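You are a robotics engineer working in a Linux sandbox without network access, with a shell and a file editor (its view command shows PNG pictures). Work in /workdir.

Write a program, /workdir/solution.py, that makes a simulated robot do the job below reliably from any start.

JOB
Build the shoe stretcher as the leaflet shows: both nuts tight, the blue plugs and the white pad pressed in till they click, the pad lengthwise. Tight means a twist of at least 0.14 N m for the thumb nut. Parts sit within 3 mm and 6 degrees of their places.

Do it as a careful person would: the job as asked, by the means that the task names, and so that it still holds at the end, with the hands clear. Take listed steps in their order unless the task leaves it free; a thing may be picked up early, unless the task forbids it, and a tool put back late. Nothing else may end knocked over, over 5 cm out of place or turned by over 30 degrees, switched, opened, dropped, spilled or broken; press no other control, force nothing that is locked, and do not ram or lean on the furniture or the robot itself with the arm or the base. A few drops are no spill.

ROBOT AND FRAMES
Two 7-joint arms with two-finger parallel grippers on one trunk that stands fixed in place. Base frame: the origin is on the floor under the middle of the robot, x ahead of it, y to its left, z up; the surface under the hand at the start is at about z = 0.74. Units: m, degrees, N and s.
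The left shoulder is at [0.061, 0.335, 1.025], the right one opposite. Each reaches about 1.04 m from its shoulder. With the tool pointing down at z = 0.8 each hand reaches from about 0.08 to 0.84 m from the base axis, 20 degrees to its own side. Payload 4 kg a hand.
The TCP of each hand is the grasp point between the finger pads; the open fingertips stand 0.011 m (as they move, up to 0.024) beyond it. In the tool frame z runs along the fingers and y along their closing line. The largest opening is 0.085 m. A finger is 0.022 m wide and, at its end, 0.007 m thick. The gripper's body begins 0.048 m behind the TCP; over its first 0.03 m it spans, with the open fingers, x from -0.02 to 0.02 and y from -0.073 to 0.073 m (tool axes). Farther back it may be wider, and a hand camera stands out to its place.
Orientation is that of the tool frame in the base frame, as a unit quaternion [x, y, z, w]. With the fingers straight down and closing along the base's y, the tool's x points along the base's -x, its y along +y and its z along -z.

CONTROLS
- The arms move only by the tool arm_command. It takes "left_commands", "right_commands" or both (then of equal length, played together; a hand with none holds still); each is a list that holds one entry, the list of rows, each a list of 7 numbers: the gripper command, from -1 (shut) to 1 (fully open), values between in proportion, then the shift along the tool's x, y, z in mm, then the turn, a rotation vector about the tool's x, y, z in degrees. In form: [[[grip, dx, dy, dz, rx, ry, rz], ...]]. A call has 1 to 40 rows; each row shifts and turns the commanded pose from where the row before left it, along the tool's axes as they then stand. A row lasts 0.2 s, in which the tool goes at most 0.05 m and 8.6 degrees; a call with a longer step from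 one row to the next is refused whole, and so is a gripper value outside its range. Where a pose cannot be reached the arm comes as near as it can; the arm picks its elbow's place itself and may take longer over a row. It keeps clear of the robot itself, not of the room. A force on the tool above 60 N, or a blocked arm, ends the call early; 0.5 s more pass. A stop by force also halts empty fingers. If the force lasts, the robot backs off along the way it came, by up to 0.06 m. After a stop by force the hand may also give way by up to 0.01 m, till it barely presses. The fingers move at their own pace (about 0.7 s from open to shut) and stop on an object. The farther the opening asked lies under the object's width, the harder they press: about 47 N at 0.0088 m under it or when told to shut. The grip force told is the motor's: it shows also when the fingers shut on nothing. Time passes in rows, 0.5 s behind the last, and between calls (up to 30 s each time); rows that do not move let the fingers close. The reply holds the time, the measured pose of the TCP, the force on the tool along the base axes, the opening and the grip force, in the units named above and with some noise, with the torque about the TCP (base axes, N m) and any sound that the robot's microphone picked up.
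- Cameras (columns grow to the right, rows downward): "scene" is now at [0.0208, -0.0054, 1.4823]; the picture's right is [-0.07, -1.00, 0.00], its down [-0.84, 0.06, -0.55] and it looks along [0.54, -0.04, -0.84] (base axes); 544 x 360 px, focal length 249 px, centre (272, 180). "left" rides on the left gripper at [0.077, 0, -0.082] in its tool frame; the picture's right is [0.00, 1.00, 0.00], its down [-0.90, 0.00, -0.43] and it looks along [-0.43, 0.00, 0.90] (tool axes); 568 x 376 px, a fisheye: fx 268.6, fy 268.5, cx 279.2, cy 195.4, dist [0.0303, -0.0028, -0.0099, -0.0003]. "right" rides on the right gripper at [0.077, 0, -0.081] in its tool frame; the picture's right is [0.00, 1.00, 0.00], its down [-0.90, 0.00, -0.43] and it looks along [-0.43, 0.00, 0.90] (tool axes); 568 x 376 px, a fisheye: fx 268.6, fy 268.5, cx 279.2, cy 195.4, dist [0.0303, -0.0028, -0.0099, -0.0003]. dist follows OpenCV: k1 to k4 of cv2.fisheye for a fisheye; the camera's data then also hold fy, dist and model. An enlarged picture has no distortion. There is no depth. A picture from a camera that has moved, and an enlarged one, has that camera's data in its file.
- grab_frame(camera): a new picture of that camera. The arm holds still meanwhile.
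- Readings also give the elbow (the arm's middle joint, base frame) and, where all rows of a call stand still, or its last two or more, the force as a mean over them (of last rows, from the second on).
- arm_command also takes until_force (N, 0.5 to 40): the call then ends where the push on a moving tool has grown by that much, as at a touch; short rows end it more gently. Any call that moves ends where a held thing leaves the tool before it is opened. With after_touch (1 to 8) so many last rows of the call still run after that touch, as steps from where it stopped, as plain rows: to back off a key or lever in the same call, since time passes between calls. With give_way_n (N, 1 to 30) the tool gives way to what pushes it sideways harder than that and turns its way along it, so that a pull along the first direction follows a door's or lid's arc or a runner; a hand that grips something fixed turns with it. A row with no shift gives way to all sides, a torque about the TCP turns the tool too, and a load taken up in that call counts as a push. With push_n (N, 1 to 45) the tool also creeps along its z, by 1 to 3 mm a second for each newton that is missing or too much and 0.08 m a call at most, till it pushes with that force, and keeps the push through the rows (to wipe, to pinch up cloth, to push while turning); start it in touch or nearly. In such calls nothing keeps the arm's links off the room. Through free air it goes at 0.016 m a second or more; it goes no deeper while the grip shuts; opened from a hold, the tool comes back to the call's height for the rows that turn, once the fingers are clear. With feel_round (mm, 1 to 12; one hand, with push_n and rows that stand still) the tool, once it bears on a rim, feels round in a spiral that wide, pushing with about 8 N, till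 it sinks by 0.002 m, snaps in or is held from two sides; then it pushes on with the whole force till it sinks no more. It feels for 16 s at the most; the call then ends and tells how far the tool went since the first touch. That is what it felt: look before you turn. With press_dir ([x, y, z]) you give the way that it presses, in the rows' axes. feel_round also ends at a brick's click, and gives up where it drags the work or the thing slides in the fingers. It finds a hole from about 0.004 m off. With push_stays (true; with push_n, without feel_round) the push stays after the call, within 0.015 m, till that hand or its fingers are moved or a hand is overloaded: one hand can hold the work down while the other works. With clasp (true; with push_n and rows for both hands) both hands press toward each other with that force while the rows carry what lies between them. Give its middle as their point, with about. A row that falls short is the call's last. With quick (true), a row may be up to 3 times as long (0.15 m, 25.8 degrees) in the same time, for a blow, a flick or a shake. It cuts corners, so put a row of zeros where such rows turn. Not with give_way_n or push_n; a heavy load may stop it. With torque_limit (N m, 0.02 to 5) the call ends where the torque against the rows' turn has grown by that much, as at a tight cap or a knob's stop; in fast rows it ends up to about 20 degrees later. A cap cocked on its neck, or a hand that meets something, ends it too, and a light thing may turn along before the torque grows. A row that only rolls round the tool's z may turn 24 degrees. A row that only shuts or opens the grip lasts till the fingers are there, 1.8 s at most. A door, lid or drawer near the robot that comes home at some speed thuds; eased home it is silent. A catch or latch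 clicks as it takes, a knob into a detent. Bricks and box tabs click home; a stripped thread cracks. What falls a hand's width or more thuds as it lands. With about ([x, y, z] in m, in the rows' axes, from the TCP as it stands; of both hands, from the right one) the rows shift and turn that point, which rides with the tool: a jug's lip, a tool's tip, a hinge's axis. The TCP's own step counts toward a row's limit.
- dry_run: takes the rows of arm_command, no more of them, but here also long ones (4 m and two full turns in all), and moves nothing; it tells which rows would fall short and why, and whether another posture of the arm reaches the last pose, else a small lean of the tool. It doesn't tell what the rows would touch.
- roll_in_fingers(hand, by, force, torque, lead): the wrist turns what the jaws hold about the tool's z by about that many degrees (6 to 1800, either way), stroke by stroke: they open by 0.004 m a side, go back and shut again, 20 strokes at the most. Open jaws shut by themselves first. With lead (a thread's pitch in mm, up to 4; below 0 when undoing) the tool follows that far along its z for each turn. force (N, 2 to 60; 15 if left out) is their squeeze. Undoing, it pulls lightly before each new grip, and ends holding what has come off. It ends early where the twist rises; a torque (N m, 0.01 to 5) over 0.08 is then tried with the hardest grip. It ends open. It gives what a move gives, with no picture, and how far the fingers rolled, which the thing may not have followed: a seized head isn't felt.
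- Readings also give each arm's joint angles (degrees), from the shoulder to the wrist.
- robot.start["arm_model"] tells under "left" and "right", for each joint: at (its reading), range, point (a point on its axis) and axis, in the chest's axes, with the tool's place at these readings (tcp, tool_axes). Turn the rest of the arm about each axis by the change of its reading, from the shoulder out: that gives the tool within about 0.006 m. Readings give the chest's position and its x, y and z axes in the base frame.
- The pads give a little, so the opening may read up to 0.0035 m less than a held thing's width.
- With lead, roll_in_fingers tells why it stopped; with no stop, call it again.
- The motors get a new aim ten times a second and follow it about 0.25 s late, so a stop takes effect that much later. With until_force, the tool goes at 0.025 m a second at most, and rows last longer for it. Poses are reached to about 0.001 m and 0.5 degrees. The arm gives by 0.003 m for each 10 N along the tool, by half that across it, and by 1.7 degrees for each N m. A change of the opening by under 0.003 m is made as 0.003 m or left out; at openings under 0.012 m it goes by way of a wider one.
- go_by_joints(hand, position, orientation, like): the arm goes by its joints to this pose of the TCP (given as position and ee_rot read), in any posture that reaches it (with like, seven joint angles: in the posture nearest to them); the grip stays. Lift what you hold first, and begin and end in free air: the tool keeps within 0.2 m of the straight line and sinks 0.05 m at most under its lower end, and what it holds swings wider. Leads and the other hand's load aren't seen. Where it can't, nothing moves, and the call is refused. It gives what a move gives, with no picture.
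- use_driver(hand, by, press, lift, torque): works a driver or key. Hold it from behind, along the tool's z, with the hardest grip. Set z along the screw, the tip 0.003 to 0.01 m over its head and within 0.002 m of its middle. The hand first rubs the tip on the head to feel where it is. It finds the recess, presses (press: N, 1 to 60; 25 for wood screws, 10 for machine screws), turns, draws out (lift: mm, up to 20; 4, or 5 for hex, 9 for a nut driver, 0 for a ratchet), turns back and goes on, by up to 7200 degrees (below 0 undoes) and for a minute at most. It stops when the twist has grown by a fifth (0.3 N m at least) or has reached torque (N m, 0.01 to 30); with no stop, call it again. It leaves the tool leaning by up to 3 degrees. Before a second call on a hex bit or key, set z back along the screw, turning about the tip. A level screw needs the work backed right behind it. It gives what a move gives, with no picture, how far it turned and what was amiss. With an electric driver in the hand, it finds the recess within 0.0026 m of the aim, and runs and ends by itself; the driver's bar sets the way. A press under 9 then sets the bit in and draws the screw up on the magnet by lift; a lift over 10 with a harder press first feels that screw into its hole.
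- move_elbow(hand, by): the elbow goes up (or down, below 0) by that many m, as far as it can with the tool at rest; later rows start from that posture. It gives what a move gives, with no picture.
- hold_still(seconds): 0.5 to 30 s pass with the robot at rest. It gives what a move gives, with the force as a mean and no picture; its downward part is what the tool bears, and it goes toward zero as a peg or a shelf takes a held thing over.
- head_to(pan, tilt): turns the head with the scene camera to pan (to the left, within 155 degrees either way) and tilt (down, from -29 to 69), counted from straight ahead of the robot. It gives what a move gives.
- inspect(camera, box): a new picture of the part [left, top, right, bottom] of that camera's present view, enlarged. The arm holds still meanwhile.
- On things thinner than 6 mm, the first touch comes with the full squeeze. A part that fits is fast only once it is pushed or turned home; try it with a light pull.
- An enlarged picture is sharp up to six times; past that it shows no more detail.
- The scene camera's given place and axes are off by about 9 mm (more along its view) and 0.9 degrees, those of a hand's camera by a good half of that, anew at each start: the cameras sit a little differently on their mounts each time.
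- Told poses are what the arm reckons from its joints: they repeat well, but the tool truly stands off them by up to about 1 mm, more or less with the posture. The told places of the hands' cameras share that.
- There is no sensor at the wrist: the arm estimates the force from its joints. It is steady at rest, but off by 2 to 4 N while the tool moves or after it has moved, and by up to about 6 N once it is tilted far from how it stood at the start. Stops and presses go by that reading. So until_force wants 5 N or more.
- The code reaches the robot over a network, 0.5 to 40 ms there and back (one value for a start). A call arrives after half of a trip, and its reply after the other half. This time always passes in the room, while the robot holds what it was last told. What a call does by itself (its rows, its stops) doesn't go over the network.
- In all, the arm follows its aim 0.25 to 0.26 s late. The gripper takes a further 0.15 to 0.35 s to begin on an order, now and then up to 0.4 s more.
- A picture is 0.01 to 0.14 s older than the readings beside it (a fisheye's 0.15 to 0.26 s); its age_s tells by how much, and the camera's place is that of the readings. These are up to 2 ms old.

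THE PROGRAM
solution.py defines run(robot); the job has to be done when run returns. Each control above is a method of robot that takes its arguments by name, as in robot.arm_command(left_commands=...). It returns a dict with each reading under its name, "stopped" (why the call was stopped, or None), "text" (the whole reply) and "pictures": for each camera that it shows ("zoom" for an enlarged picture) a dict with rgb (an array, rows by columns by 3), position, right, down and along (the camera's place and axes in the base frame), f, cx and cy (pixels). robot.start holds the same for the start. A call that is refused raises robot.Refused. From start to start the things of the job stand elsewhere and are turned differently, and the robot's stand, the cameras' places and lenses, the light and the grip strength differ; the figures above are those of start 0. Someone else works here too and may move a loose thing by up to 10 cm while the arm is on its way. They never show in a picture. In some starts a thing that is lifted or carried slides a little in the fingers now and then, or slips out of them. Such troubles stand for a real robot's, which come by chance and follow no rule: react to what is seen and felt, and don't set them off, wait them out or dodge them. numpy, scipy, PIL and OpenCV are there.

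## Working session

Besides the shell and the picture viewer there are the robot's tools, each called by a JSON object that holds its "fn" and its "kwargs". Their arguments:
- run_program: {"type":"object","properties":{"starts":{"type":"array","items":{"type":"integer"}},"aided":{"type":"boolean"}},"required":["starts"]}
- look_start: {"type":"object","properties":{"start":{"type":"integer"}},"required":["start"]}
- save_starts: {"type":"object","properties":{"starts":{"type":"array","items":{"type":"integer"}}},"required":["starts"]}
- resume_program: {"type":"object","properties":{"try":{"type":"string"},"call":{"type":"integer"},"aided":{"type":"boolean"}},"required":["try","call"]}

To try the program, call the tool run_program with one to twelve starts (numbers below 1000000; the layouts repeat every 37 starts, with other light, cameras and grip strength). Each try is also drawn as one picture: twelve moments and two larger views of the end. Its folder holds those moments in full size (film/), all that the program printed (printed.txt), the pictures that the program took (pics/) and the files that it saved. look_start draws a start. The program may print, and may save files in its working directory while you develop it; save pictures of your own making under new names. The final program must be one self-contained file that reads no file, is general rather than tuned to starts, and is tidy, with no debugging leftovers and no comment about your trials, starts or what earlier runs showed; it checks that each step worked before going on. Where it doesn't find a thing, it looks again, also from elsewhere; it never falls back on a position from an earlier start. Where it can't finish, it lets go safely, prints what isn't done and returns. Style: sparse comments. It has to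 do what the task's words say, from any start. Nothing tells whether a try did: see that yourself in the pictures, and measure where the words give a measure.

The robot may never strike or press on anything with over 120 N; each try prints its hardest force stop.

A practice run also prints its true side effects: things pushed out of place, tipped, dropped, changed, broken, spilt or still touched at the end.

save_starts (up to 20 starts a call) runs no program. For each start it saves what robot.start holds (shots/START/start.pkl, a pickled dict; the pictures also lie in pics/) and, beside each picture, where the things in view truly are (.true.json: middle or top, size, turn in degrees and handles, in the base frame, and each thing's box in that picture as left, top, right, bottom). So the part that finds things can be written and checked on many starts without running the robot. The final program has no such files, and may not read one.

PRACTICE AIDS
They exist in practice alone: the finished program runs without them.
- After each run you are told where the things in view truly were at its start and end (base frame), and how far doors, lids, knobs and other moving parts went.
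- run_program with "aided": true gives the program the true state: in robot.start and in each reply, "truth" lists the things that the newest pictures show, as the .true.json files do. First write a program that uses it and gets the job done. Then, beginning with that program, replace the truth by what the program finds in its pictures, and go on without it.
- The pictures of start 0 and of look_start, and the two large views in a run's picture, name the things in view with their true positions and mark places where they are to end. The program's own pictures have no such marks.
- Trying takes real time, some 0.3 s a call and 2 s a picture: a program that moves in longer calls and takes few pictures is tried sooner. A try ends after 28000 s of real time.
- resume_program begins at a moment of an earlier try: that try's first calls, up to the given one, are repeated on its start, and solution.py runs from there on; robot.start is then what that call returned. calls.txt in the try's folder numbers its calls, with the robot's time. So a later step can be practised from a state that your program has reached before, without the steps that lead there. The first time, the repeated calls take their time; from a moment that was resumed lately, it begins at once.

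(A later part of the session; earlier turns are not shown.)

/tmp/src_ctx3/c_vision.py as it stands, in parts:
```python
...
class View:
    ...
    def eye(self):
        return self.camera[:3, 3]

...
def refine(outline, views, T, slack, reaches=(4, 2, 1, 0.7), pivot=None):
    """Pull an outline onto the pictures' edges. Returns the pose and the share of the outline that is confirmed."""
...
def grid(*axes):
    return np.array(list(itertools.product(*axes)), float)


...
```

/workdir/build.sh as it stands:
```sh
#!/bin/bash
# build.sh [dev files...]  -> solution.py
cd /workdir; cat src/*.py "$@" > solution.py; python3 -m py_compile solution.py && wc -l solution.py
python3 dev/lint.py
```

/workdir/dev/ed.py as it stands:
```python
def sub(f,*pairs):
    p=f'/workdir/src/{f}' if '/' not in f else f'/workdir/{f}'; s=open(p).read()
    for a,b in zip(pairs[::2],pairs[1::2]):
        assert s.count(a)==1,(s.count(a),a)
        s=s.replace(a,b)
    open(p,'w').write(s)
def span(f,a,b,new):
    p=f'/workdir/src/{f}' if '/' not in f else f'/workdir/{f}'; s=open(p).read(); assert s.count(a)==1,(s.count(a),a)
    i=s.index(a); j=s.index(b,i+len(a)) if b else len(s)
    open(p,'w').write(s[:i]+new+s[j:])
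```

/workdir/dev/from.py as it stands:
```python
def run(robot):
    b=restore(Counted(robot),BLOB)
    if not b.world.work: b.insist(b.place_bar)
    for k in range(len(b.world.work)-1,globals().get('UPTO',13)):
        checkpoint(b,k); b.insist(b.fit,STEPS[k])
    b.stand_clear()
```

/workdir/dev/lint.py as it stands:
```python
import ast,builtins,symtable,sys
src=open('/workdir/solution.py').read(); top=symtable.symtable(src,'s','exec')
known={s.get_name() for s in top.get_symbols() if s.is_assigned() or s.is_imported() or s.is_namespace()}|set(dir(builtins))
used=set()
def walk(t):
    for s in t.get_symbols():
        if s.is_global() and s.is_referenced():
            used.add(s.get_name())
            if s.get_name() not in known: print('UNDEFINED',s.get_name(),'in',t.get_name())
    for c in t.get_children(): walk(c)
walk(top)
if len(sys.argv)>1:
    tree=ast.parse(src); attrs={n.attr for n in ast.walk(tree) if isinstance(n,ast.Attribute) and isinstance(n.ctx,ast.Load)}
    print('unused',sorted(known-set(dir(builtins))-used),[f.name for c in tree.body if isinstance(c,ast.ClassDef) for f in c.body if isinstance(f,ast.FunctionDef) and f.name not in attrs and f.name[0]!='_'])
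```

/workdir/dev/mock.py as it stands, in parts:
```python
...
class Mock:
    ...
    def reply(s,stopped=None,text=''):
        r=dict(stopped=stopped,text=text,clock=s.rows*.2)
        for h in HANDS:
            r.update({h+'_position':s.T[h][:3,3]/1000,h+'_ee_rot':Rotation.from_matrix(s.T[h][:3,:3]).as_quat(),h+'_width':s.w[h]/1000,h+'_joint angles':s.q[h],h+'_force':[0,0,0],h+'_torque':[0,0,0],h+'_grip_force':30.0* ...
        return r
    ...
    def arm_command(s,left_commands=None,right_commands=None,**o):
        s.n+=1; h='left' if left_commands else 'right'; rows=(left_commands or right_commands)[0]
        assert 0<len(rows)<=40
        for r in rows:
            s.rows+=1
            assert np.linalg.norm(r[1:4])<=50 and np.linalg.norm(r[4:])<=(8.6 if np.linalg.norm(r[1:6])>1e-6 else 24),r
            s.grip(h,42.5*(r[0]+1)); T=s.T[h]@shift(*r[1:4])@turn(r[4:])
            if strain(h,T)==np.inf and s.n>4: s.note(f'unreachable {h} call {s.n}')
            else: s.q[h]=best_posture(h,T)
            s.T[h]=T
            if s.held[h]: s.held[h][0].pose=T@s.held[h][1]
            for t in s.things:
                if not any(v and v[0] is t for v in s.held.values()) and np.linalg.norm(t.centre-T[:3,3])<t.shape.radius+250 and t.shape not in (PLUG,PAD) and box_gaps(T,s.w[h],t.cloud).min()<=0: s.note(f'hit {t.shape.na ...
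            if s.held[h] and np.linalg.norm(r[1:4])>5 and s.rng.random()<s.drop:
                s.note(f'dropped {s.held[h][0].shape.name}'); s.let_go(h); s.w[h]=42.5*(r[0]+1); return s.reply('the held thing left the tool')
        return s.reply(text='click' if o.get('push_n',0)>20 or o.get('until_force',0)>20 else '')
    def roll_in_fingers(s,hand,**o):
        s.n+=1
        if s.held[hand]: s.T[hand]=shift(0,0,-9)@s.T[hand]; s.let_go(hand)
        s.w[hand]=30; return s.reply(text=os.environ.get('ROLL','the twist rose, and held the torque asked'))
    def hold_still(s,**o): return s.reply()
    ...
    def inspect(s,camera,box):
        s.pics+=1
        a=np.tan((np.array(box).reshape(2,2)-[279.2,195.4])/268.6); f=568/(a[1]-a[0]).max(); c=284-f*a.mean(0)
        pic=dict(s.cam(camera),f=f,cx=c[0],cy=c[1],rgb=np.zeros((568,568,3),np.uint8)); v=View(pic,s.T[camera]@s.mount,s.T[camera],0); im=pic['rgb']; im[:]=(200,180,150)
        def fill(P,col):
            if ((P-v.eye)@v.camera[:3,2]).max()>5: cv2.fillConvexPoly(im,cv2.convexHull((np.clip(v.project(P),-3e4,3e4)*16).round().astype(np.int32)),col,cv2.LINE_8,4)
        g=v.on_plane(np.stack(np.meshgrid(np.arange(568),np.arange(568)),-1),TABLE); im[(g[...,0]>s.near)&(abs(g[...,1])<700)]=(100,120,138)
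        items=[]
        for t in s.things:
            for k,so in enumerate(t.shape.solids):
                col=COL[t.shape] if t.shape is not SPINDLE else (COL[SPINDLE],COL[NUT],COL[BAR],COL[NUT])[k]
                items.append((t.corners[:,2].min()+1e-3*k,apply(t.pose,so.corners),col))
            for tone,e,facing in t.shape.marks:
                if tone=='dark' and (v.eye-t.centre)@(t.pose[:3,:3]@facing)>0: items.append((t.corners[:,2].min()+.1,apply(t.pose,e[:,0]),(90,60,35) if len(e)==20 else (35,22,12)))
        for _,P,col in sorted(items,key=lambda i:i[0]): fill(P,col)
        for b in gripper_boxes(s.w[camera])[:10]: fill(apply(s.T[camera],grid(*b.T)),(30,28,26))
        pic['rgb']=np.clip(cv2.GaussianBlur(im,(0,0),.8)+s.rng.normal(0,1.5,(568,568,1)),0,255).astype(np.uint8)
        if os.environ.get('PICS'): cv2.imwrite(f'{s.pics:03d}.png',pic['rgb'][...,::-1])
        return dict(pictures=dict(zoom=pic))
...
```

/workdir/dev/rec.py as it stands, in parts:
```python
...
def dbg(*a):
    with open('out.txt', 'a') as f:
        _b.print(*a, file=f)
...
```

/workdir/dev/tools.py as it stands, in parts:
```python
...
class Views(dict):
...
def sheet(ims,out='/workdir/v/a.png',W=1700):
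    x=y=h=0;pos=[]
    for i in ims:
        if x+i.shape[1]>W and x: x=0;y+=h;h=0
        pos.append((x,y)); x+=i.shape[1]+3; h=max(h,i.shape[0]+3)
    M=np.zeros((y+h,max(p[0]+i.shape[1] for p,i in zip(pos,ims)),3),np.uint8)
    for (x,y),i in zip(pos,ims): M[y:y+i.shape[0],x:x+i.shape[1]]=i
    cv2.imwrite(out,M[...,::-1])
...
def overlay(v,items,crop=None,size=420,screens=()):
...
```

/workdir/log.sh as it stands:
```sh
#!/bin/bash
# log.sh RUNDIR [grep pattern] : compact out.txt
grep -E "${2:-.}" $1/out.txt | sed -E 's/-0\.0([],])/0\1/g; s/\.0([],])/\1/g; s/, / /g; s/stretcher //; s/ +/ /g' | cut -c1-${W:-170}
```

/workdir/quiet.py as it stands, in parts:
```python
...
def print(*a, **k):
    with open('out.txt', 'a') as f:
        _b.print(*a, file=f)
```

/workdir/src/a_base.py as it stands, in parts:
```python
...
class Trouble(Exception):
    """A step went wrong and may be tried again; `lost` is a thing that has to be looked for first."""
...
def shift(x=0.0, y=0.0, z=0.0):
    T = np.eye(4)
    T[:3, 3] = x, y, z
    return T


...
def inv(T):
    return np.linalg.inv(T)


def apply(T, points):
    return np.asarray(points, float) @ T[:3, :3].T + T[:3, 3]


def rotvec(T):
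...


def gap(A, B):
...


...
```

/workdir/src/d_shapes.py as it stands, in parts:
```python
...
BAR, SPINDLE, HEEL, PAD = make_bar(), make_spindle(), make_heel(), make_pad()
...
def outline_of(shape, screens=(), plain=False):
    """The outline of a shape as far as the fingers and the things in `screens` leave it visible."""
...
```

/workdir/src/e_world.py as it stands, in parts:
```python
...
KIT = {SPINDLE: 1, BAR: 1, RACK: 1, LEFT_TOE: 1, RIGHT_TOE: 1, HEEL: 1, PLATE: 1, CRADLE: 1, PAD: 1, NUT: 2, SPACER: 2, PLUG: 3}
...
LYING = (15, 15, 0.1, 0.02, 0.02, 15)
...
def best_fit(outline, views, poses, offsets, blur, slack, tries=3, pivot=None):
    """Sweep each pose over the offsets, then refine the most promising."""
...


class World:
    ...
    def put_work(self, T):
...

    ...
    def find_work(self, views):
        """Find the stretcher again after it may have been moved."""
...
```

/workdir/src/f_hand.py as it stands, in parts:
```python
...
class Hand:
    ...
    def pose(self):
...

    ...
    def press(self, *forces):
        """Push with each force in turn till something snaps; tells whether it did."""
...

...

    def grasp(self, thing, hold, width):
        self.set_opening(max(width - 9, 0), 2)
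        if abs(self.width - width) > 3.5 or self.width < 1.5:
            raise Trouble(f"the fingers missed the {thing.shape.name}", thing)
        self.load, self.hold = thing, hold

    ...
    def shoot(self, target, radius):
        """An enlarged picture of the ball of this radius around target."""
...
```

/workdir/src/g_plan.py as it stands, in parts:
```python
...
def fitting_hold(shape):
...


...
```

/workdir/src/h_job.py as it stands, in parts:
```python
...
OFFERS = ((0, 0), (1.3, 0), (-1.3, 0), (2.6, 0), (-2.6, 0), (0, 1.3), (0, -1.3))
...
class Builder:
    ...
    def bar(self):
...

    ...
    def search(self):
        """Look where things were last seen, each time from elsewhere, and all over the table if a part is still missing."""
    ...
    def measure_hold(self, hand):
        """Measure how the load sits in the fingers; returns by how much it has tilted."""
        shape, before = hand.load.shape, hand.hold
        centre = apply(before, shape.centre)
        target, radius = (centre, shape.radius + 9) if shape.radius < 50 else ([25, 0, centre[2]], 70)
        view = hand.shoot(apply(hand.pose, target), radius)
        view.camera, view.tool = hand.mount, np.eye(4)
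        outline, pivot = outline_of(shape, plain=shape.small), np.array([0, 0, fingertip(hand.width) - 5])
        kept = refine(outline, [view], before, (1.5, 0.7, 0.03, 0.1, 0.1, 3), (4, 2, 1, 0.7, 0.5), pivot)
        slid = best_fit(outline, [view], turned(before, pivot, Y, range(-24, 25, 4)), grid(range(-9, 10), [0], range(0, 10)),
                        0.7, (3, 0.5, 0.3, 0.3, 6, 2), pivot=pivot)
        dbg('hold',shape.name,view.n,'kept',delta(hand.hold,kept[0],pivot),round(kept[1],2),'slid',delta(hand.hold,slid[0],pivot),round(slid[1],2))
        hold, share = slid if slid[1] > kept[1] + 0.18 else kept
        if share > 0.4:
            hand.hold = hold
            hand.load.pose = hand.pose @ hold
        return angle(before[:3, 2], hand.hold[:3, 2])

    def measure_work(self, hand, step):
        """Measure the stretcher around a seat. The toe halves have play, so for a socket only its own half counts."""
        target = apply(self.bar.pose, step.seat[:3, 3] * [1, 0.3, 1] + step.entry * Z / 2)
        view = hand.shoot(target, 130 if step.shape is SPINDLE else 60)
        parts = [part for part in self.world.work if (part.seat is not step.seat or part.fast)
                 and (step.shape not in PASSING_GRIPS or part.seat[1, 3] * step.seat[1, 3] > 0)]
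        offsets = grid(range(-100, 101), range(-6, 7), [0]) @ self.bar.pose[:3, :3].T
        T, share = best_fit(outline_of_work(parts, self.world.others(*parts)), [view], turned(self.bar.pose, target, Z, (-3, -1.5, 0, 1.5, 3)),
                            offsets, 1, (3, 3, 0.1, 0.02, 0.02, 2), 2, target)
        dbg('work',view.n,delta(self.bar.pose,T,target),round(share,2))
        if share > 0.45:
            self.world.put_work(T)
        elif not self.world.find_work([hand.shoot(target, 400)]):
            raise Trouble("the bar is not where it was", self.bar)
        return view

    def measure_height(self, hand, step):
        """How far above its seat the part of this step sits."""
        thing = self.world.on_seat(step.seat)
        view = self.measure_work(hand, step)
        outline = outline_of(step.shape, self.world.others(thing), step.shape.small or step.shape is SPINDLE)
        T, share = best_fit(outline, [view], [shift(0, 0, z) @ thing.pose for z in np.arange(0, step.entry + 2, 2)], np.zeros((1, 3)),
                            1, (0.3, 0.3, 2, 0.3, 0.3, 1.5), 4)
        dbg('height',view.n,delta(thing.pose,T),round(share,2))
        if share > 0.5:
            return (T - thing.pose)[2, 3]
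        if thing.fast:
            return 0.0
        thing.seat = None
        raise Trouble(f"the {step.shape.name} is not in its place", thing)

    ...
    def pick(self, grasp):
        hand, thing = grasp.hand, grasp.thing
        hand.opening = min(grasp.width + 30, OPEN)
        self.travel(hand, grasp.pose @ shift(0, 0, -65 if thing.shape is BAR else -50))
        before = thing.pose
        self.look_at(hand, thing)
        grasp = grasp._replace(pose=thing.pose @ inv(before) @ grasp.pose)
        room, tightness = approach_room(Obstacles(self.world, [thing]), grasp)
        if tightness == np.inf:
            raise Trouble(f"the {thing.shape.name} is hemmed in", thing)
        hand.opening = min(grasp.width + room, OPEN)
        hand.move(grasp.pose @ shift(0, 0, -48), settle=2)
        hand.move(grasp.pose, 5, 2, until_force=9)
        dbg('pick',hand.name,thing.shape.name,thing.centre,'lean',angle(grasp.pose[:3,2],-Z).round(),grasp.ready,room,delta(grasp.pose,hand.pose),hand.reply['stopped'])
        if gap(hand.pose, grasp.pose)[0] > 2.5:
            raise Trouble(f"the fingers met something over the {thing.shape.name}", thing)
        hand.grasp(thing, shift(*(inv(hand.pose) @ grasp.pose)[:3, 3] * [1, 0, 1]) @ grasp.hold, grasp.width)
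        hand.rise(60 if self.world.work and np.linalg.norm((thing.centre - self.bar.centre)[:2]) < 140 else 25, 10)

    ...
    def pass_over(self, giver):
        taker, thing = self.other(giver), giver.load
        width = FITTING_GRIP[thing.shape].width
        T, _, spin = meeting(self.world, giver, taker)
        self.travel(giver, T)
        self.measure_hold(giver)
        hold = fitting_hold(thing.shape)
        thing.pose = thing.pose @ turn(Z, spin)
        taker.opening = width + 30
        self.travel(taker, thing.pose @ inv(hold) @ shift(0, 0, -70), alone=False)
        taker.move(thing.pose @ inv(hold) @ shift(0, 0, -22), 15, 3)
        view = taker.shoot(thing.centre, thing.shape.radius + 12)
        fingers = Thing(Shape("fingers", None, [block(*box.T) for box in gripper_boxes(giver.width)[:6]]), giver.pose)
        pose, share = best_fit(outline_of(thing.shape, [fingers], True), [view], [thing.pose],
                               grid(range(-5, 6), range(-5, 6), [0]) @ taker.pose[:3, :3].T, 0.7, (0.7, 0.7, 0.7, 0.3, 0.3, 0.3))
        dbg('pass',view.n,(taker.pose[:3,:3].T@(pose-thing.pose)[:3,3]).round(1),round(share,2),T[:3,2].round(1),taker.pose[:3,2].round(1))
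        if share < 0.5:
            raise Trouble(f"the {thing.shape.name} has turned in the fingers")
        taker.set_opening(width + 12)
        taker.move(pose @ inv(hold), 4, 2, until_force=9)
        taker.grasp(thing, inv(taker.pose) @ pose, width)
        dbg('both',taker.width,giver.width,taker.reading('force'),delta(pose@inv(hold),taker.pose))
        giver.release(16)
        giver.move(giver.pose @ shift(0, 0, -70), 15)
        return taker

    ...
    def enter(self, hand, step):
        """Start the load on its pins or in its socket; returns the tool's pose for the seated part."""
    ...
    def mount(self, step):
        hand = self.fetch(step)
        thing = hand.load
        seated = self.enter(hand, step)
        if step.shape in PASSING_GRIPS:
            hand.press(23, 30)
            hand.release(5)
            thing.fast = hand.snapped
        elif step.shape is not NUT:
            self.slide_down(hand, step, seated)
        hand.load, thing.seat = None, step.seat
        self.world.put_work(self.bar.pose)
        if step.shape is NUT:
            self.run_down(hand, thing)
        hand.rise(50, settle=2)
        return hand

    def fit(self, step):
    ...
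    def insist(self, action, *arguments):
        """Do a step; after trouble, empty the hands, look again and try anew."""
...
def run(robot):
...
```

```bash
cd /workdir && ./log.sh runs/032_start0 | grep -vE "travel|confirm|both"
```

```text
== checkpoint 9 call 239 0s
pick right pressure plug [ 572.02 -221.88 748.01] lean 0.0 True 14 [0 0.1 -0.1 0.2 -0.2 -0.2] None
hold pressure plug 2 kept [-0.1 -0.3 0 0 0 1.2] 1.0 slid [0.5 0 8 -0.1 20.6 0.4] 1.0
pass 3 [1.3 0.3 0.6] 1.0 [-0.2 0.4 -0.9] [-0.4 -0.9 -0.3]
hold pressure plug 4 kept [-0.7 0.1 0 0 0 0] 0.97 slid [-1.4 0 1 0 3.4 -0.1] 1.0
work 5 [28.6 -83.5 0 0 0 7] 0.3
find_work 6 [1.5 -0.5 0.1 0 0 -0.3] 0.74
aimed (0 0) [ 0.3 0.2 11.4] [-0.1 0. -0.1] [-0. 1.5 3. ] 
spiral [0.2 0.3 7.7] [-0.1 -0.1 -0.1] [-0.9 1.8 4.4] 
 press 16 808.5 [-2.5 2.9 16.6] []
 press 23 807.4 [-3.8 3.9 22.7] []
 >> left arm_command heard: snap [486. -46. 802.] 1010.3
 press 30 802.4 [-4.3 4.6 28.5] ['heard: snap']
work 7 [1.1 -1 0 0 0 0.9] 0.89
height 7 [0.1 -0.2 1.3 0 0 -0.3] 1.0
== checkpoint 10 call 277 133s
pick right pressure plug [ 564.35 -364.22 748.01] lean 0.0 True 14 [-0.3 0 -0.4 0.1 0.2 0.2] None
hold pressure plug 9 kept [0 0 0 0 0 0] 0.0 slid [-7 0 9 0 -8 0] 0.0
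pass 10 [ 0.8 0.5 -0.2] 1.0 [-0.2 0.4 -0.9] [-0.4 -0.9 -0.3]
hold pressure plug 11 kept [-0.6 0 0 0 0 0.3] 1.0 slid [-2 -0.1 1.9 0 5.1 0] 1.0
work 12 [23 -60.4 0 0 0 0.3] 0.37
find_work 13 [0.7 0.7 0.2 0 0 -0.7] 0.78
aimed (0 0) [ 0.4 0.5 11.2] [ 0.3 -0.1 0.1] [ 0.7 -0.4 3.2] 
spiral [-0.2 0.1 7.3] [-0.2 -0.1 0.1] [1.2 0.2 2.6] 
 press 16 807.0 [-2.6 2.9 15.5] []
 >> left arm_command heard: snap [486. -86. 803.] 1098.8
 press 23 802.8 [-2.9 4.1 22.2] ['heard: snap']
work 14 [25.3 -96.3 0.1 0 0 4.3] 0.25
find_work 15 [-1.6 -1.5 0.1 0 0 0.8] 0.77
height 14 [0.3 0 -0.6 0 0 0] 1.0
== checkpoint 11 call 313 266s
pick right pressure plug [ 777.73 -453.83 748.01] lean 5.0 True 14 [-0.8 0.6 -0.2 0 0.2 0] None
hold pressure plug 17 kept [0 0 0 0 0 0] 0.0 slid [-6 0 9 0 -8 0] 0.0
pass 18 [1.1 0.5 0.5] 0.98 [-0.2 0.4 -0.9] [-0.4 -0.9 -0.3]
hold pressure plug 19 kept [-0.9 0.3 0 0 0 0.3] 0.97 slid [-2.3 0.2 2.2 0 2.8 -0.4] 0.97
work 20 [-2.9 -0.4 0 0 0 -1.5] 0.88
aimed (0 0) [ 0.5 -0. 11. ] [0. 0.3 0. ] [0.6 1.7 2.3] 
spiral [-0.1 0.1 7.3] [0. 0.3 0. ] [0.1 1.7 2.9] 
 press 16 806.9 [-1.4 2.7 15.5] []
 >> left arm_command heard: snap [442. -99. 803.] 1180.9
 press 23 802.8 [-1.7 4.2 22.3] ['heard: snap']
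work 21 [1.4 0.1 0 0 0 0.9] 0.95
height 21 [0.1 -0.1 -0.9 0 0 -0.3] 1.0
== checkpoint 12 call 345 377s
pick right instep pad [ 760.42 -143.82 751.78] lean 5.0 True 14 [-0.2 -0.6 0.4 -0.4 0 0.2] None
hold instep pad 23 kept [-0.3 -0.1 0 0 0 0.7] 1.0 slid [-2.3 -0.1 3 0 -4.8 0.8] 1.0
pass 24 [0.3 0.7 0.5] 1.0 [0. 1. 0.] [-0. -1. -0.]
hold instep pad 25 kept [-0.4 -1 0 0 0 -0.7] 1.0 slid [-1.3 -0.8 1.2 0.1 -3.1 -0.2] 1.0
work 26 [-0.4 -1.2 0 0 0 0] 1.0
aimed (0 0) [-0. -0.5 11.4] [-0. 0.1 -0. ] [0.3 1.1 2.3] 
spiral [0.4 0.1 8.1] [-0. 0.1 -0. ] [0.9 0.6 3.8] 
 press 16 811.7 [-2.1 2.3 16.3] []
aimed (1.3 0) [-0.1 0.3 11.7] [-0.2 -0.4 -0.4] [0.5 1.3 2.2] 
spiral [ 0. -0.6 7.6] [-0.3 -0.3 -0.5] [-0.8 -0.8 3.7] 
 press 16 803.8 [-0.8 2.3 16.7] []
 press 23 803.6 [-2.2 3.8 22.4] []
 >> left arm_command heard: snap [431. -59. 803.] 1277.6
 press 30 802.7 [-4.1 5.8 29.9] ['heard: snap']
work 27 [2.3 -1.1 0 0 0 1.2] 0.99
height 27 [0 0 -0.1 -0.1 0 -2.1] 0.97
```

```bash
cd /workdir && cat > /tmp/t.py <<'E'
exec(open('/workdir/dev/tools.py').read())
from scipy.optimize import minimize
def delta(A,B,p=None):
    p=A[:3,3] if p is None else p
    D=B@inv(A); return np.concatenate([apply(D,p)-p,rotvec(D)]).round(2)
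ims=[]; H=fitting_hold(PAD)
for r,n,x in (('032',25,0),('030',22,-4.5)):
    V=Views(f'runs/{r}_start0'); v=V[n]; v.camera=v.m['mount']; v.tool=np.eye(4)
    C,s=refine(outline_of(PAD,plain=True),[v],shift(x)@H,(3,.01,.01,.1,.1,.1),(3,2,2,2)); print(delta(H,C),s)
    ims.append(overlay(v,[(PAD,C)],size=540,crop=1.15))
V=Views('runs/032_start0'); v=V[22]
st=pickle.load(open(f'runs/032_start0/ck_12.pkl','rb')); P=[p for n,p,s in st['things'] if 'pad' in n][0]
C,s=refine(outline_of(PAD),[v],P,LYING,(3,2,2,2)); ims.append(overlay(v,[(PAD,C)],size=540,crop=1.15))
sheet(ims)
E
python3 /tmp/t.py
```

```text
[-0.33 -0.    0.   -0.01  0.   -0.01] 1.0
[-4.07 -0.    0.   -0.    0.02 -0.  ] 0.9791666666666666
```

View /workdir/v/a.png

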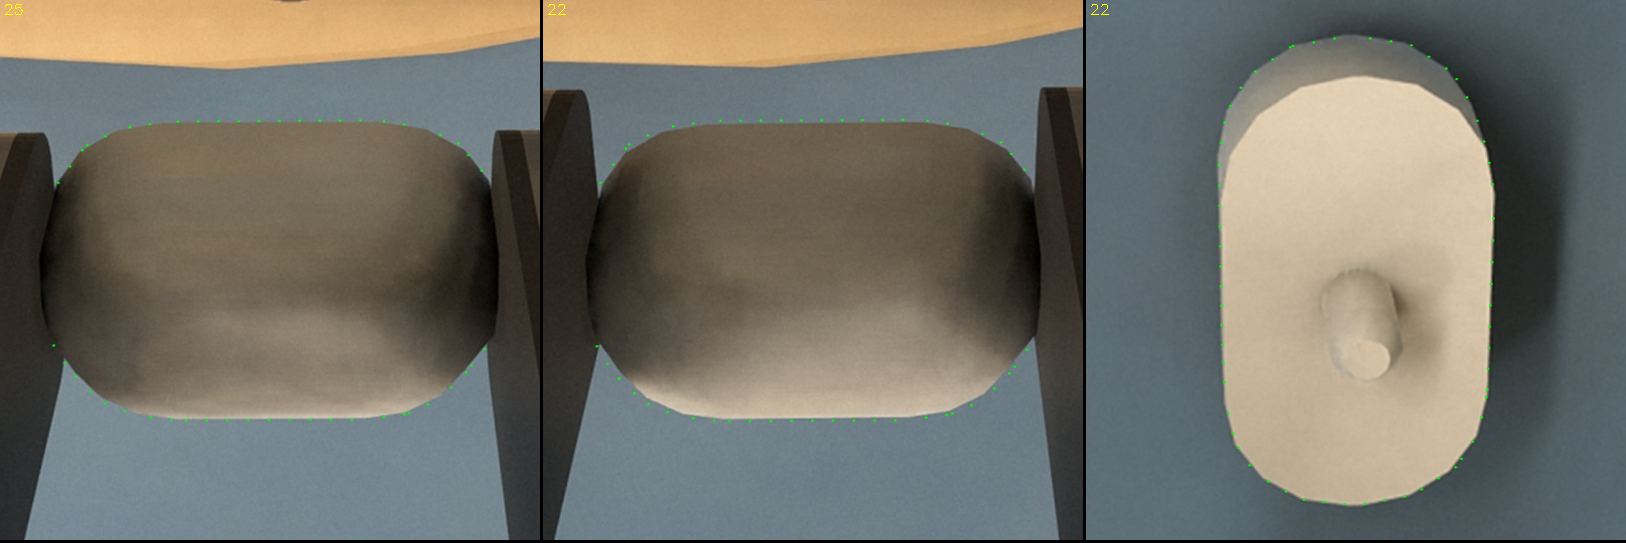

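```bash
cd /workdir && cat > dev/t_hold.py <<'E'
exec(open('/workdir/dev/tools.py').read())
import re
def delta(A,B,p=None):
    p=A[:3,3] if p is None else p
    D=B@inv(A); return np.concatenate([apply(D,p)-p,rotvec(D)]).round(2)
SH={s.name:s for s in KIT}
for r in sys.argv[1:]:
    V=Views(r); L=open(r+'/out.txt').read().split('\n')
    for l,nx in zip(L,L[1:]):
        m=re.match(r'hold (\D+) (\d+) kept',l)
        if m and nx.startswith('work') and SH[m[1]].small:
            sh=SH[m[1]]; v=V[int(m[2])]; v.camera=v.m['mount']; v.tool=np.eye(4); H=fitting_hold(sh); out=[]
            for z in (.03,1):
                C,s=refine(outline_of(sh,plain=True),[v],H,(1.5,.3,z,.1,.1,3),(4,2,1,.7,.5)); out+=[delta(H,C)[:3],round(s,2)]
            print(r[5:],m[1],m[2],*out)
E
python3 dev/t_hold.py runs/024_start0 runs/029_start0 runs/030_start0 runs/032_start0
```

```text
024_start0 spacer ring 8 [-1.1  -0.05 -0.  ] 0.98 [-0.65 -0.02 -0.57] 0.98
024_start0 spacer ring 11 [-0.56 -0.02 -0.  ] 1.0 [-0.15  0.02 -0.52] 1.0
024_start0 link plate 16 [1.07 0.18 0.  ] 0.95 [0.68 0.03 1.07] 1.0
024_start0 thumb nut 19 [-1.07 -0.01 -0.  ] 0.81 [-0.05  0.06 -1.13] 0.81
030_start0 pressure plug 4 [-1.29 -0.01 -0.  ] 0.97 [-1.11 -0.01 -0.22] 0.97
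030_start0 pressure plug 10 [-0.49  0.   -0.  ] 0.97 [ 0.2   0.02 -0.91] 1.0
030_start0 pressure plug 16 [-1.27 -0.02 -0.  ] 0.97 [-0.56  0.01 -0.89] 0.97
030_start0 instep pad 22 [-2.53 -0.14  0.  ] 0.37 [-2.67 -0.24 -0.16] 0.37
032_start0 pressure plug 4 [-1.08 -0.03 -0.  ] 0.97 [-0.75 -0.02 -0.4 ] 0.97
032_start0 pressure plug 11 [-0.53  0.01 -0.  ] 0.97 [-0.02  0.03 -0.69] 1.0
032_start0 pressure plug 19 [-1.39 -0.   -0.  ] 0.97 [-0.86  0.02 -0.67] 0.97
032_start0 instep pad 25 [-0.36 -0.13  0.  ] 0.98 [-0.88 -0.12  0.69] 1.0
```

```bash
cd /workdir && cat > /tmp/e.py <<'E'
exec(open('/workdir/dev/ed.py').read())
sub('h_job.py','(1.5, 0.7, 0.03, 0.1, 0.1, 3)','(1.5, 0.5, 0.5 if shape.small else 0.03, 0.1, 0.1, 3)',
'''        offsets = grid(range(-100, 101), range(-6, 7), [0]) @ self.bar.pose[:3, :3].T
''','','offsets, 1, (3, 3, 0.1','grid(range(-7, 8), range(-7, 8), [0]), 1, (3, 3, 0.1',
'''        if share > 0.45:
            self.world.put_work(T)
        elif not self.world.find_work([hand.shoot(target, 400)]):
            raise Trouble("the bar is not where it was", self.bar)
''','''        if share < 0.75:
            if not self.world.find_work([hand.shoot(target, 400)]):
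                raise Trouble("the bar is not where it was", self.bar)
            if share < 0.4 or gap(T @ step.seat, self.bar.pose @ step.seat)[0] > 5:
                return view
        self.world.put_work(T)
''','hand.press(23, 30)','hand.press(23, 30, 38, 45)',
'taker.grasp(thing, inv(taker.pose) @ pose, width)','taker.grasp(thing, pose @ inv(hold), hold, width)',
'hand.grasp(thing, shift(*(inv(hand.pose) @ grasp.pose)[:3, 3] * [1, 0, 1]) @ grasp.hold, grasp.width)','hand.grasp(thing, grasp.pose, grasp.hold, grasp.width)')
sub('f_hand.py','''    def grasp(self, thing, hold, width):
''','''    def grasp(self, thing, aim, hold, width):
        hold = shift(*(inv(self.pose) @ aim)[:3, 3] * [1, 0, 1]) @ hold
''')
E
python3 /tmp/e.py; ./build.sh dev/rec.py
sed -i "s/text='click' if/text='heard: snap' if/; s/o.get('push_n',0)>20/o.get('push_n',0)>10/" dev/mock.py; sed -i "s/r=dict(stopped=stopped,text=text,clock=s.rows\*.2)/r=dict(stopped=stopped,text=text,clock=s.rows*.2); r['fingers rolled']=2/; s/return s.reply(text=os.environ.get('ROLL','the twist rose, and held the torque asked'))/return s.reply('the twist rose')/" dev/mock.py; tail -5 dev/mock.py; (timeout 550 python3 dev/mock.py 0 & timeout 550 python3 dev/mock.py 2; wait) 2>&1 | tail -30; grep -h TROUBLE /tmp/mock/[02]/out.txt
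```

```text
1787 solution.py
    for seed in map(int,sys.argv[1:]):
        d=f'/tmp/mock/{seed}'; os.system(f'rm -rf {d}; mkdir -p {d}'); os.chdir(d); m=Mock(seed); t=time.time()
        try: run(m)
        except Exception: print(''.join(traceback.format_exc().splitlines(True)[-7:]))
        print(seed,f'{time.time()-t:.0f}s calls',m.n,'rows',m.rows,'pics',m.pics,'fitted',sum(t.seat is not None for t in m.things),m.notes[:8],flush=True)
Gave up: the bar is not where it was. Not fitted: stretcher spindle, heel block, left toe half, right toe half, spacer ring, spacer ring, link plate, thumb nut, thumb nut, pressure plug, pressure plug, pressure plug, instep pad.
2 131s calls 153 rows 1479 pics 99 fitted 0 ['hit stretcher spindle call 137']
Gave up: the bar is not where it was. Not fitted: stretcher spindle, heel block, left toe half, right toe half, spacer ring, spacer ring, link plate, thumb nut, thumb nut, pressure plug, pressure plug, pressure plug, instep pad.
0 183s calls 117 rows 1136 pics 76 fitted 0 []
!! TROUBLE 1 the stretcher bar is not where it was 21
!! TROUBLE 2 the stretcher bar is not where it was 29
!! TROUBLE 3 the stretcher bar is not where it was 37
!! TROUBLE 4 the stretcher bar is not where it was 45
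!! TROUBLE 5 the stretcher bar is not where it was 73
!! TROUBLE 6 the stretcher bar is not where it was 92
!! TROUBLE 1 the bar is not where it was 127
!! TROUBLE 2 the bar is not where it was 136
!! TROUBLE 3 the bar is not where it was 145
!! TROUBLE 4 the bar is not where it was 154
!! TROUBLE 5 the bar is not where it was 163
!! TROUBLE 6 the bar is not where it was 172
!! TROUBLE 7 the bar is not where it was 181
!! TROUBLE 8 the bar is not where it was 190
!! TROUBLE 1 the stretcher bar is not where it was 52
!! TROUBLE 1 the bar is not where it was 73
!! TROUBLE 2 the bar is not where it was 97
!! TROUBLE 3 the bar is not where it was 121
!! TROUBLE 4 the bar is not where it was 141
!! TROUBLE 5 the bar is not where it was 165
!! TROUBLE 6 the bar is not where it was 191
!! TROUBLE 7 the bar is not where it was 221
!! TROUBLE 8 the bar is not where it was 245
```

```bash
cd /workdir && ./log.sh /tmp/mock/0 | grep -v travel | head -24; ./log.sh /tmp/mock/2 | grep -v travel | head -5
```

```text
survey; missing [] [True True]
searched; missing []
== checkpoint survey call 18 33s
site [480. 25.] -90.00000000000001
confirm bar 9 [-0.9 -1.7 0.1 0 0 -0.3] 0.54
!! TROUBLE 1 the bar is not where it was 21
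searched; missing []
site [480. 25.] -90.00000000000001
confirm bar 12 [0.4 0 0 0 0 -0.8] 0.53
!! TROUBLE 2 the bar is not where it was 29
confirm spindle 13 [0.2 0 -0.1 0 0 0] 1.0
searched; missing []
site [480. 25.] -90.00000000000001
confirm bar 15 [-0.1 -0.2 -0.1 0 0 -0.1] 0.52
!! TROUBLE 3 the bar is not where it was 37
searched; missing []
site [480. 25.] -90.00000000000001
confirm bar 18 [-1.3 -1.7 -0.1 0 0 -0.2] 0.44
!! TROUBLE 4 the bar is not where it was 45
confirm left toe half 27 [0.1 0 -0.1 0 0 0] 1.0
confirm right toe half 26 [-0.1 0.1 0 0 0 0] 1.0
confirm heel block 21 [0.1 0.1 -0.1 0 0 0.1] 1.0
confirm link plate 21 [0 0 -0.1 0 0 0.1] 1.0
confirm instep pad 25 [0.1 0.5 -0.1 0 0 0.4] 1.0
survey; missing ['spindle'] [True True]
confirm left toe half 13 [0 -0.1 0 0 0 -0.1] 1.0
confirm right toe half 13 [0 0.1 0 0 0 -0.1] 1.0
confirm heel block 10 [0 -0.2 0 0 0 0.1] 1.0
confirm link plate 9 [-0.1 0 -0.1 0 0 0] 1.0
```

```bash
cd /workdir && python3 - <<'E'
exec(open('/workdir/dev/ed.py').read())
sub('dev/mock.py',"                if tone=='dark' and","                if tone=='edge': items.append((apply(t.pose,e[:,0])[0,2]-12,apply(t.pose,e[:,0]),(255,255,255)))\n                if tone=='dark' and")
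E
./build.sh dev/rec.py; (timeout 560 python3 dev/mock.py 0 & timeout 560 python3 dev/mock.py 2; wait) 2>&1 | tail -30; grep -h TROUBLE /tmp/mock/[02]/out.txt; grep -c checkpoint /tmp/mock/[02]/out.txt
```

```text
1787 solution.py
Gave up: the stretcher spindle is not in its place. Not fitted: stretcher spindle, heel block, left toe half, right toe half, spacer ring, spacer ring, link plate, thumb nut, thumb nut, pressure plug, pressure plug, pressure plug, instep pad.
0 80s calls 166 rows 1286 pics 58 fitted 1 []
Gave up: the stretcher spindle is not in its place. Not fitted: stretcher spindle, heel block, left toe half, right toe half, spacer ring, spacer ring, link plate, thumb nut, thumb nut, pressure plug, pressure plug, pressure plug, instep pad.
2 81s calls 185 rows 1457 pics 65 fitted 1 []
!! TROUBLE 1 the stretcher spindle is not in its place 51
!! TROUBLE 2 the bar is not where it was 67
!! TROUBLE 3 the stretcher spindle is not in its place 96
!! TROUBLE 4 the stretcher spindle is not in its place 121
!! TROUBLE 5 the stretcher spindle is not in its place 146
!! TROUBLE 6 the stretcher spindle is not in its place 171
!! TROUBLE 7 the stretcher spindle is not in its place 196
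!! TROUBLE 8 the stretcher spindle is not in its place 221
!! TROUBLE 1 the stretcher spindle is not in its place 72
!! TROUBLE 2 the stretcher spindle is not in its place 97
!! TROUBLE 3 the stretcher spindle is not in its place 122
!! TROUBLE 4 the stretcher spindle is not in its place 147
!! TROUBLE 5 the stretcher spindle is not in its place 172
!! TROUBLE 6 the stretcher spindle is not in its place 197
!! TROUBLE 7 the stretcher spindle is not in its place 222
!! TROUBLE 8 the stretcher spindle is not in its place 247
/tmp/mock/0/out.txt:2
/tmp/mock/2/out.txt:2
```

```bash
cd /workdir && sed -i "s/(COL\[SPINDLE\],COL\[NUT\],COL\[BAR\],COL\[NUT\])/(COL[SPINDLE],COL[NUT],(120,115,110),COL[NUT])/" dev/mock.py; (timeout 570 python3 dev/mock.py 0 & timeout 570 python3 dev/mock.py 2; wait) 2>&1 | tail -30; grep -h TROUBLE /tmp/mock/[02]/out.txt; grep -c checkpoint /tmp/mock/[02]/out.txt
```

```text
Gave up: the stretcher spindle hangs on its pins. Not fitted: stretcher spindle, heel block, left toe half, right toe half, spacer ring, spacer ring, link plate, thumb nut, thumb nut, pressure plug, pressure plug, pressure plug, instep pad.
0 24s calls 158 rows 1060 pics 43 fitted 1 []
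Gave up: the fingers missed the stretcher spindle. Not fitted: stretcher spindle, heel block, left toe half, right toe half, spacer ring, spacer ring, link plate, thumb nut, thumb nut, pressure plug, pressure plug, pressure plug, instep pad.
2 66s calls 99 rows 887 pics 37 fitted 1 []
!! TROUBLE 1 the stretcher spindle hangs on its pins 51
!! TROUBLE 2 the stretcher spindle hangs on its pins 72
!! TROUBLE 3 the stretcher spindle hangs on its pins 93
!! TROUBLE 4 the stretcher spindle hangs on its pins 114
!! TROUBLE 5 the stretcher spindle hangs on its pins 135
!! TROUBLE 6 the stretcher spindle hangs on its pins 156
!! TROUBLE 7 the stretcher spindle hangs on its pins 177
!! TROUBLE 8 the stretcher spindle hangs on its pins 198
!! TROUBLE 1 the stretcher spindle is not where it was 35
!! TROUBLE 2 the stretcher spindle hangs on its pins 60
!! TROUBLE 3 the stretcher spindle is not in its place 81
!! TROUBLE 4 the stretcher spindle is not where it was 89
!! TROUBLE 5 the fingers missed the stretcher spindle 100
!! TROUBLE 6 the fingers missed the stretcher spindle 111
!! TROUBLE 7 the fingers missed the stretcher spindle 122
!! TROUBLE 8 the fingers missed the stretcher spindle 133
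/tmp/mock/0/out.txt:2
/tmp/mock/2/out.txt:2
```

```bash
cd /workdir; ./log.sh /tmp/mock/0 | grep -v travel | sed -n 4,22p; ./log.sh /tmp/mock/2 "height|confirm spindle|missing" | head
```

```text
site [480. 25.] -90.00000000000001
confirm bar 9 [0.9 -0.2 -0.2 0 0 -0.1] 0.69
pick left bar [595.53 11.92 771.06] lean 0.0 False 14 [0 0 0 0 0 0] None
hold bar 10 kept [-0.5 -0.4 0 0 -0.1 0.1] 0.65 slid [0.1 -0.6 -0.9 0.1 0.4 0] 0.75
confirm bar 11 [-0.1 0.3 0.6 0 0 0] 0.81
== checkpoint 0 call 32 11s
confirm spindle 12 [0.4 -0.1 -0.1 0 0 -0.1] 1.0
pick left spindle [716.04 99.91 760.03] lean 0.0 True 14 [0 0 0 0 0 0] None
hold spindle 13 kept [0.1 0 0 0 0 0.1] 1.0 slid [1.1 0 9 0 6.4 0.1] 1.0
work 14 [0 0.1 0.1 0 0 0.5] 0.77
aimed (0 0) [ 0. 0. 16.] [0. 0. 0.] [0. 0. 0.] 
spiral [ 0. 0. 11.5] [0. 0. 0.] [0. 0. 0.] 
 sinks -0.0 [0. 0. 0.]
 lowered -1.5 [0. 0. 0.] ['']
seated [-0. -0. -1.5] [0. 0. 0.] [0. 0. 0.] 
work 15 [-0.4 0.3 0.1 0 0 -0.3] 0.8
height 15 [0.1 -0.4 7.4 -0.1 0 0.4] 0.96
!! TROUBLE 1 the spindle hangs on its pins 51
searched; missing []
survey; missing [] [True True]
searched; missing []
searched; missing []
height 18 [-0.3 -0.5 7.6 -0.1 0 -0.1] 0.96
searched; missing []
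height 22 [0.1 -0.5 12.2 -0.1 0 -0.1] 0.08
searched; missing []
searched; missing []
searched; missing []
searched; missing []
```

```bash
cd /workdir && cat > /tmp/e.py <<'E'
exec(open('/workdir/dev/ed.py').read())
span('h_job.py','        T, share = best_fit(outline, [view], [shift(0, 0, z) @ thing.pose','        if share > 0.5:','''        low, high = (best_fit(outline, [view], [shift(0, 0, z) @ thing.pose for z in heights], np.zeros((1, 3)), 1, (0.3, 0.3, 0.5, 0.3, 0.3, 1.5))
                     for heights in ([0], np.arange(4, step.entry + 2, 2)))
        dbg('height',view.n,delta(thing.pose,low[0]),round(low[1],2),delta(thing.pose,high[0])[2],round(high[1],2))
        T, share = high if high[1] > low[1] + 0.15 else low
''')
E
python3 /tmp/e.py; ./build.sh dev/rec.py;  (timeout 570 python3 dev/mock.py 0 & timeout 570 python3 dev/mock.py 2; wait) 2>&1 | tail -30; grep -h TROUBLE /tmp/mock/[02]/out.txt; grep -c checkpoint /tmp/mock/[02]/out.txt
```

```text
1788 solution.py
The shoe stretcher is built.
0 44s calls 302 rows 2946 pics 81 fitted 13 ['hit left toe half call 113', 'hit left toe half call 114', 'hit right toe half call 130', 'hit right toe half call 131']
The shoe stretcher is built.
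2 48s calls 306 rows 2984 pics 84 fitted 13 ['hit left toe half call 110', 'hit left toe half call 111', 'hit right toe half call 136', 'hit right toe half call 137']
!! TROUBLE 1 the stretcher spindle is not where it was 35
/tmp/mock/0/out.txt:14
/tmp/mock/2/out.txt:14
```

{"fn": "run_program", "kwargs": {"starts": [1,2,4,7]}}

```text
start 1: the program ran to its end; ended at 1320 s after 444 calls; force stops 0; side effects: st plug3 is still touched; picture: runs/033_start1/film.png
truly, at the start (base frame, m): stretcher bar middle [0.455, -0.162, 0.771], turned 78.0 degrees; stretcher spindle middle [0.666, 0.15, 0.76], turned -90.0 degrees; left toe half middle [0.697, -0.171, 0.757], turned -83.0 degrees; right toe half middle [0.597, -0.192, 0.757], turned -95.0 degrees; heel block middle [0.763, 0.142, 0.763], turned -1.0 degrees; link plate middle [0.79, 0.328, 0.742], turned 4.0 degrees; spacer ring middle [0.502, 0.269, 0.744], turned -92.0 degrees; spacer ring middle [0.636, 0.587, 0.744], turned 27.0 degrees; thumb nut middle [0.464, 0.45, 0.746], turned 155.0 degrees; thumb nut middle [0.711, 0.251, 0.746], turned -159.0 degrees; pressure plug middle [0.568, -0.023, 0.748], turned -135.0 degrees; pressure plug middle [0.89, -0.306, 0.748], turned -43.0 degrees; pressure plug middle [0.818, -0.31, 0.748], turned 57.0 degrees; instep pad middle [0.774, -0.167, 0.752], turned -53.0 degrees
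truly, at the end (base frame, m): stretcher bar middle [0.435, -0.078, 0.771], turned 85.0 degrees; stretcher spindle middle [0.434, -0.093, 0.755], turned 85.0 degrees; left toe half middle [0.418, 0.055, 0.761], turned 86.0 degrees; right toe half middle [0.474, 0.05, 0.761], turned 85.0 degrees; heel block middle [0.428, -0.155, 0.767], turned 87.0 degrees; link plate middle [0.441, -0.013, 0.788], turned 84.0 degrees; spacer ring middle [0.417, -0.011, 0.782], turned -25.0 degrees; spacer ring middle [0.465, -0.016, 0.782], turned 31.0 degrees; thumb nut middle [0.465, -0.015, 0.797], turned 152.0 degrees; thumb nut middle [0.417, -0.011, 0.797], turned -133.0 degrees; pressure plug middle [0.415, 0.055, 0.78], turned -123.0 degrees; pressure plug middle [0.471, 0.093, 0.78], turned -70.0 degrees; pressure plug middle [0.426, 0.093, 0.78], turned -89.0 degrees; instep pad middle [0.583, -0.03, 0.892], turned -25.0 degrees; leaflet middle [0.984, 0.19, 0.873], turned -100.0 degrees
Gave up: there is no place for the instep pad. Not fitted: instep pad.

start 2: the program ran to its end; ended at 1818 s after 465 calls; force stops 0; side effects: none; picture: runs/033_start2/film.png
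truly, at the start (base frame, m): stretcher bar middle [0.46, 0.119, 0.771], turned -39.0 degrees; stretcher spindle middle [0.666, 0.05, 0.76], turned -90.0 degrees; left toe half middle [0.796, -0.205, 0.757], turned -94.0 degrees; right toe half middle [0.653, -0.268, 0.757], turned -90.0 degrees; heel block middle [0.827, 0.31, 0.763], turned -41.0 degrees; link plate middle [0.648, 0.287, 0.742], turned -25.0 degrees; spacer ring middle [0.724, 0.119, 0.744], turned 170.0 degrees; spacer ring middle [0.519, 0.374, 0.744], turned 177.0 degrees; thumb nut middle [0.722, 0.075, 0.746], turned -50.0 degrees; thumb nut middle [0.819, 0.211, 0.746], turned -39.0 degrees; pressure plug middle [0.59, -0.519, 0.748], turned 123.0 degrees; pressure plug middle [0.378, -0.189, 0.748], turned 102.0 degrees; pressure plug middle [0.42, -0.332, 0.748], turned 86.0 degrees; instep pad middle [0.574, -0.287, 0.752], turned -140.0 degrees
truly, at the end (base frame, m): stretcher bar middle [0.458, 0.137, 0.771], turned -86.0 degrees; stretcher spindle middle [0.457, 0.154, 0.755], turned -86.0 degrees; left toe half middle [0.495, 0.009, 0.761], turned -85.0 degrees; right toe half middle [0.441, 0.005, 0.761], turned -85.0 degrees; heel block middle [0.453, 0.216, 0.767], turned -86.0 degrees; link plate middle [0.462, 0.073, 0.788], turned 93.0 degrees; spacer ring middle [0.439, 0.071, 0.782], turned 7.0 degrees; spacer ring middle [0.486, 0.074, 0.782], turned 26.0 degrees; thumb nut middle [0.748, 0.001, 0.746], turned -51.0 degrees; thumb nut middle [0.486, 0.075, 0.797], turned -171.0 degrees; pressure plug middle [0.59, -0.519, 0.748], turned 123.0 degrees; pressure plug middle [0.378, -0.189, 0.748], turned 102.0 degrees; pressure plug middle [0.42, -0.332, 0.748], turned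 86.0 degrees; instep pad middle [0.574, -0.287, 0.752], turned -140.0 degrees
Gave up: the thumb nut does not run down. Not fitted: thumb nut, thumb nut, pressure plug, pressure plug, pressure plug, instep pad.

start 4: the program ran to its end; ended at 1529 s after 537 calls; force stops 0; side effects: none; picture: runs/033_start4/film.png
truly, at the start (base frame, m): stretcher bar middle [0.406, 0.012, 0.771], turned -170.0 degrees; stretcher spindle middle [0.616, 0.05, 0.76], turned -90.0 degrees; left toe half middle [0.68, -0.276, 0.757], turned -90.0 degrees; right toe half middle [0.609, -0.225, 0.757], turned -77.0 degrees; heel block middle [0.714, 0.069, 0.763], turned -2.0 degrees; link plate middle [0.813, 0.195, 0.742], turned 22.0 degrees; spacer ring middle [0.695, 0.15, 0.744], turned 145.0 degrees; spacer ring middle [0.738, 0.178, 0.744], turned -15.0 degrees; thumb nut middle [0.436, 0.315, 0.746], turned -68.0 degrees; thumb nut middle [0.589, 0.333, 0.746], turned 100.0 degrees; pressure plug middle [0.832, -0.426, 0.748], turned -37.0 degrees; pressure plug middle [0.422, -0.171, 0.748], turned -119.0 degrees; pressure plug middle [0.767, -0.333, 0.748], turned -72.0 degrees; instep pad middle [0.705, -0.12, 0.752], turned -75.0 degrees
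truly, at the end (base frame, m): stretcher bar middle [0.393, 0.099, 0.771], turned -85.0 degrees; stretcher spindle middle [0.392, 0.114, 0.755], turned -85.0 degrees; left toe half middle [0.433, -0.028, 0.761], turned -84.0 degrees; right toe half middle [0.379, -0.034, 0.761], turned -84.0 degrees; heel block middle [0.386, 0.177, 0.767], turned -83.0 degrees; link plate middle [0.399, 0.035, 0.788], turned -85.0 degrees; spacer ring middle [0.423, 0.037, 0.782], turned 28.0 degrees; spacer ring middle [0.375, 0.032, 0.782], turned -152.0 degrees; thumb nut middle [0.375, 0.032, 0.797], turned 85.0 degrees; thumb nut middle [0.423, 0.037, 0.797], turned 0.0 degrees; pressure plug middle [0.39, -0.075, 0.781], turned 152.0 degrees; pressure plug middle [0.436, -0.028, 0.78], turned -137.0 degrees; pressure plug middle [0.432, -0.067, 0.78], turned 169.0 degrees; instep pad middle [0.379, -0.032, 0.781], turned 89.0 degrees
The shoe stretcher is built.

start 7: the program ran to its end; ended at 427 s after 180 calls; force stops 0; side effects: none; picture: runs/033_start7/film.png
truly, at the start (base frame, m): stretcher bar middle [0.454, 0.02, 0.771], turned 124.0 degrees; stretcher spindle middle [0.616, 0.0, 0.76], turned -90.0 degrees; left toe half middle [0.729, -0.331, 0.757], turned -72.0 degrees; right toe half middle [0.611, -0.296, 0.757], turned -98.0 degrees; heel block middle [0.524, 0.275, 0.763], turned -11.0 degrees; link plate middle [0.773, 0.237, 0.742], turned -21.0 degrees; spacer ring middle [0.851, 0.256, 0.744], turned 57.0 degrees; spacer ring middle [0.773, 0.34, 0.744], turned 102.0 degrees; thumb nut middle [0.654, 0.438, 0.746], turned -31.0 degrees; thumb nut middle [0.687, 0.007, 0.746], turned 33.0 degrees; pressure plug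 middle [0.459, -0.333, 0.748], turned -166.0 degrees; pressure plug middle [0.398, -0.277, 0.748], turned -59.0 degrees; pressure plug middle [0.432, -0.504, 0.748], turned -111.0 degrees; instep pad middle [0.719, -0.107, 0.752], turned -166.0 degrees
truly, at the end (base frame, m): stretcher bar middle [0.406, 0.0, 0.771], turned 90.0 degrees; stretcher spindle middle [0.406, -0.014, 0.755], turned 90.0 degrees; left toe half middle [0.379, 0.131, 0.761], turned 89.0 degrees; right toe half middle [0.507, -0.101, 0.759], turned -158.0 degrees; heel block middle [0.405, -0.078, 0.767], turned 90.0 degrees; link plate middle [0.773, 0.237, 0.742], turned -21.0 degrees; spacer ring middle [0.851, 0.256, 0.744], turned 57.0 degrees; thumb nut middle [0.654, 0.438, 0.746], turned -31.0 degrees; thumb nut middle [0.687, 0.007, 0.746], turned 33.0 degrees; pressure plug middle [0.459, -0.333, 0.748], turned -166.0 degrees; pressure plug middle [0.398, -0.277, 0.748], turned -59.0 degrees; pressure plug middle [0.432, -0.504, 0.748], turned -111.0 degrees; instep pad middle [0.719, -0.107, 0.752], turned -166.0 degrees
Gave up: the left hand has no free way. Not fitted: right toe half, spacer ring, spacer ring, link plate, thumb nut, thumb nut, pressure plug, pressure plug, pressure plug, instep pad.
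```

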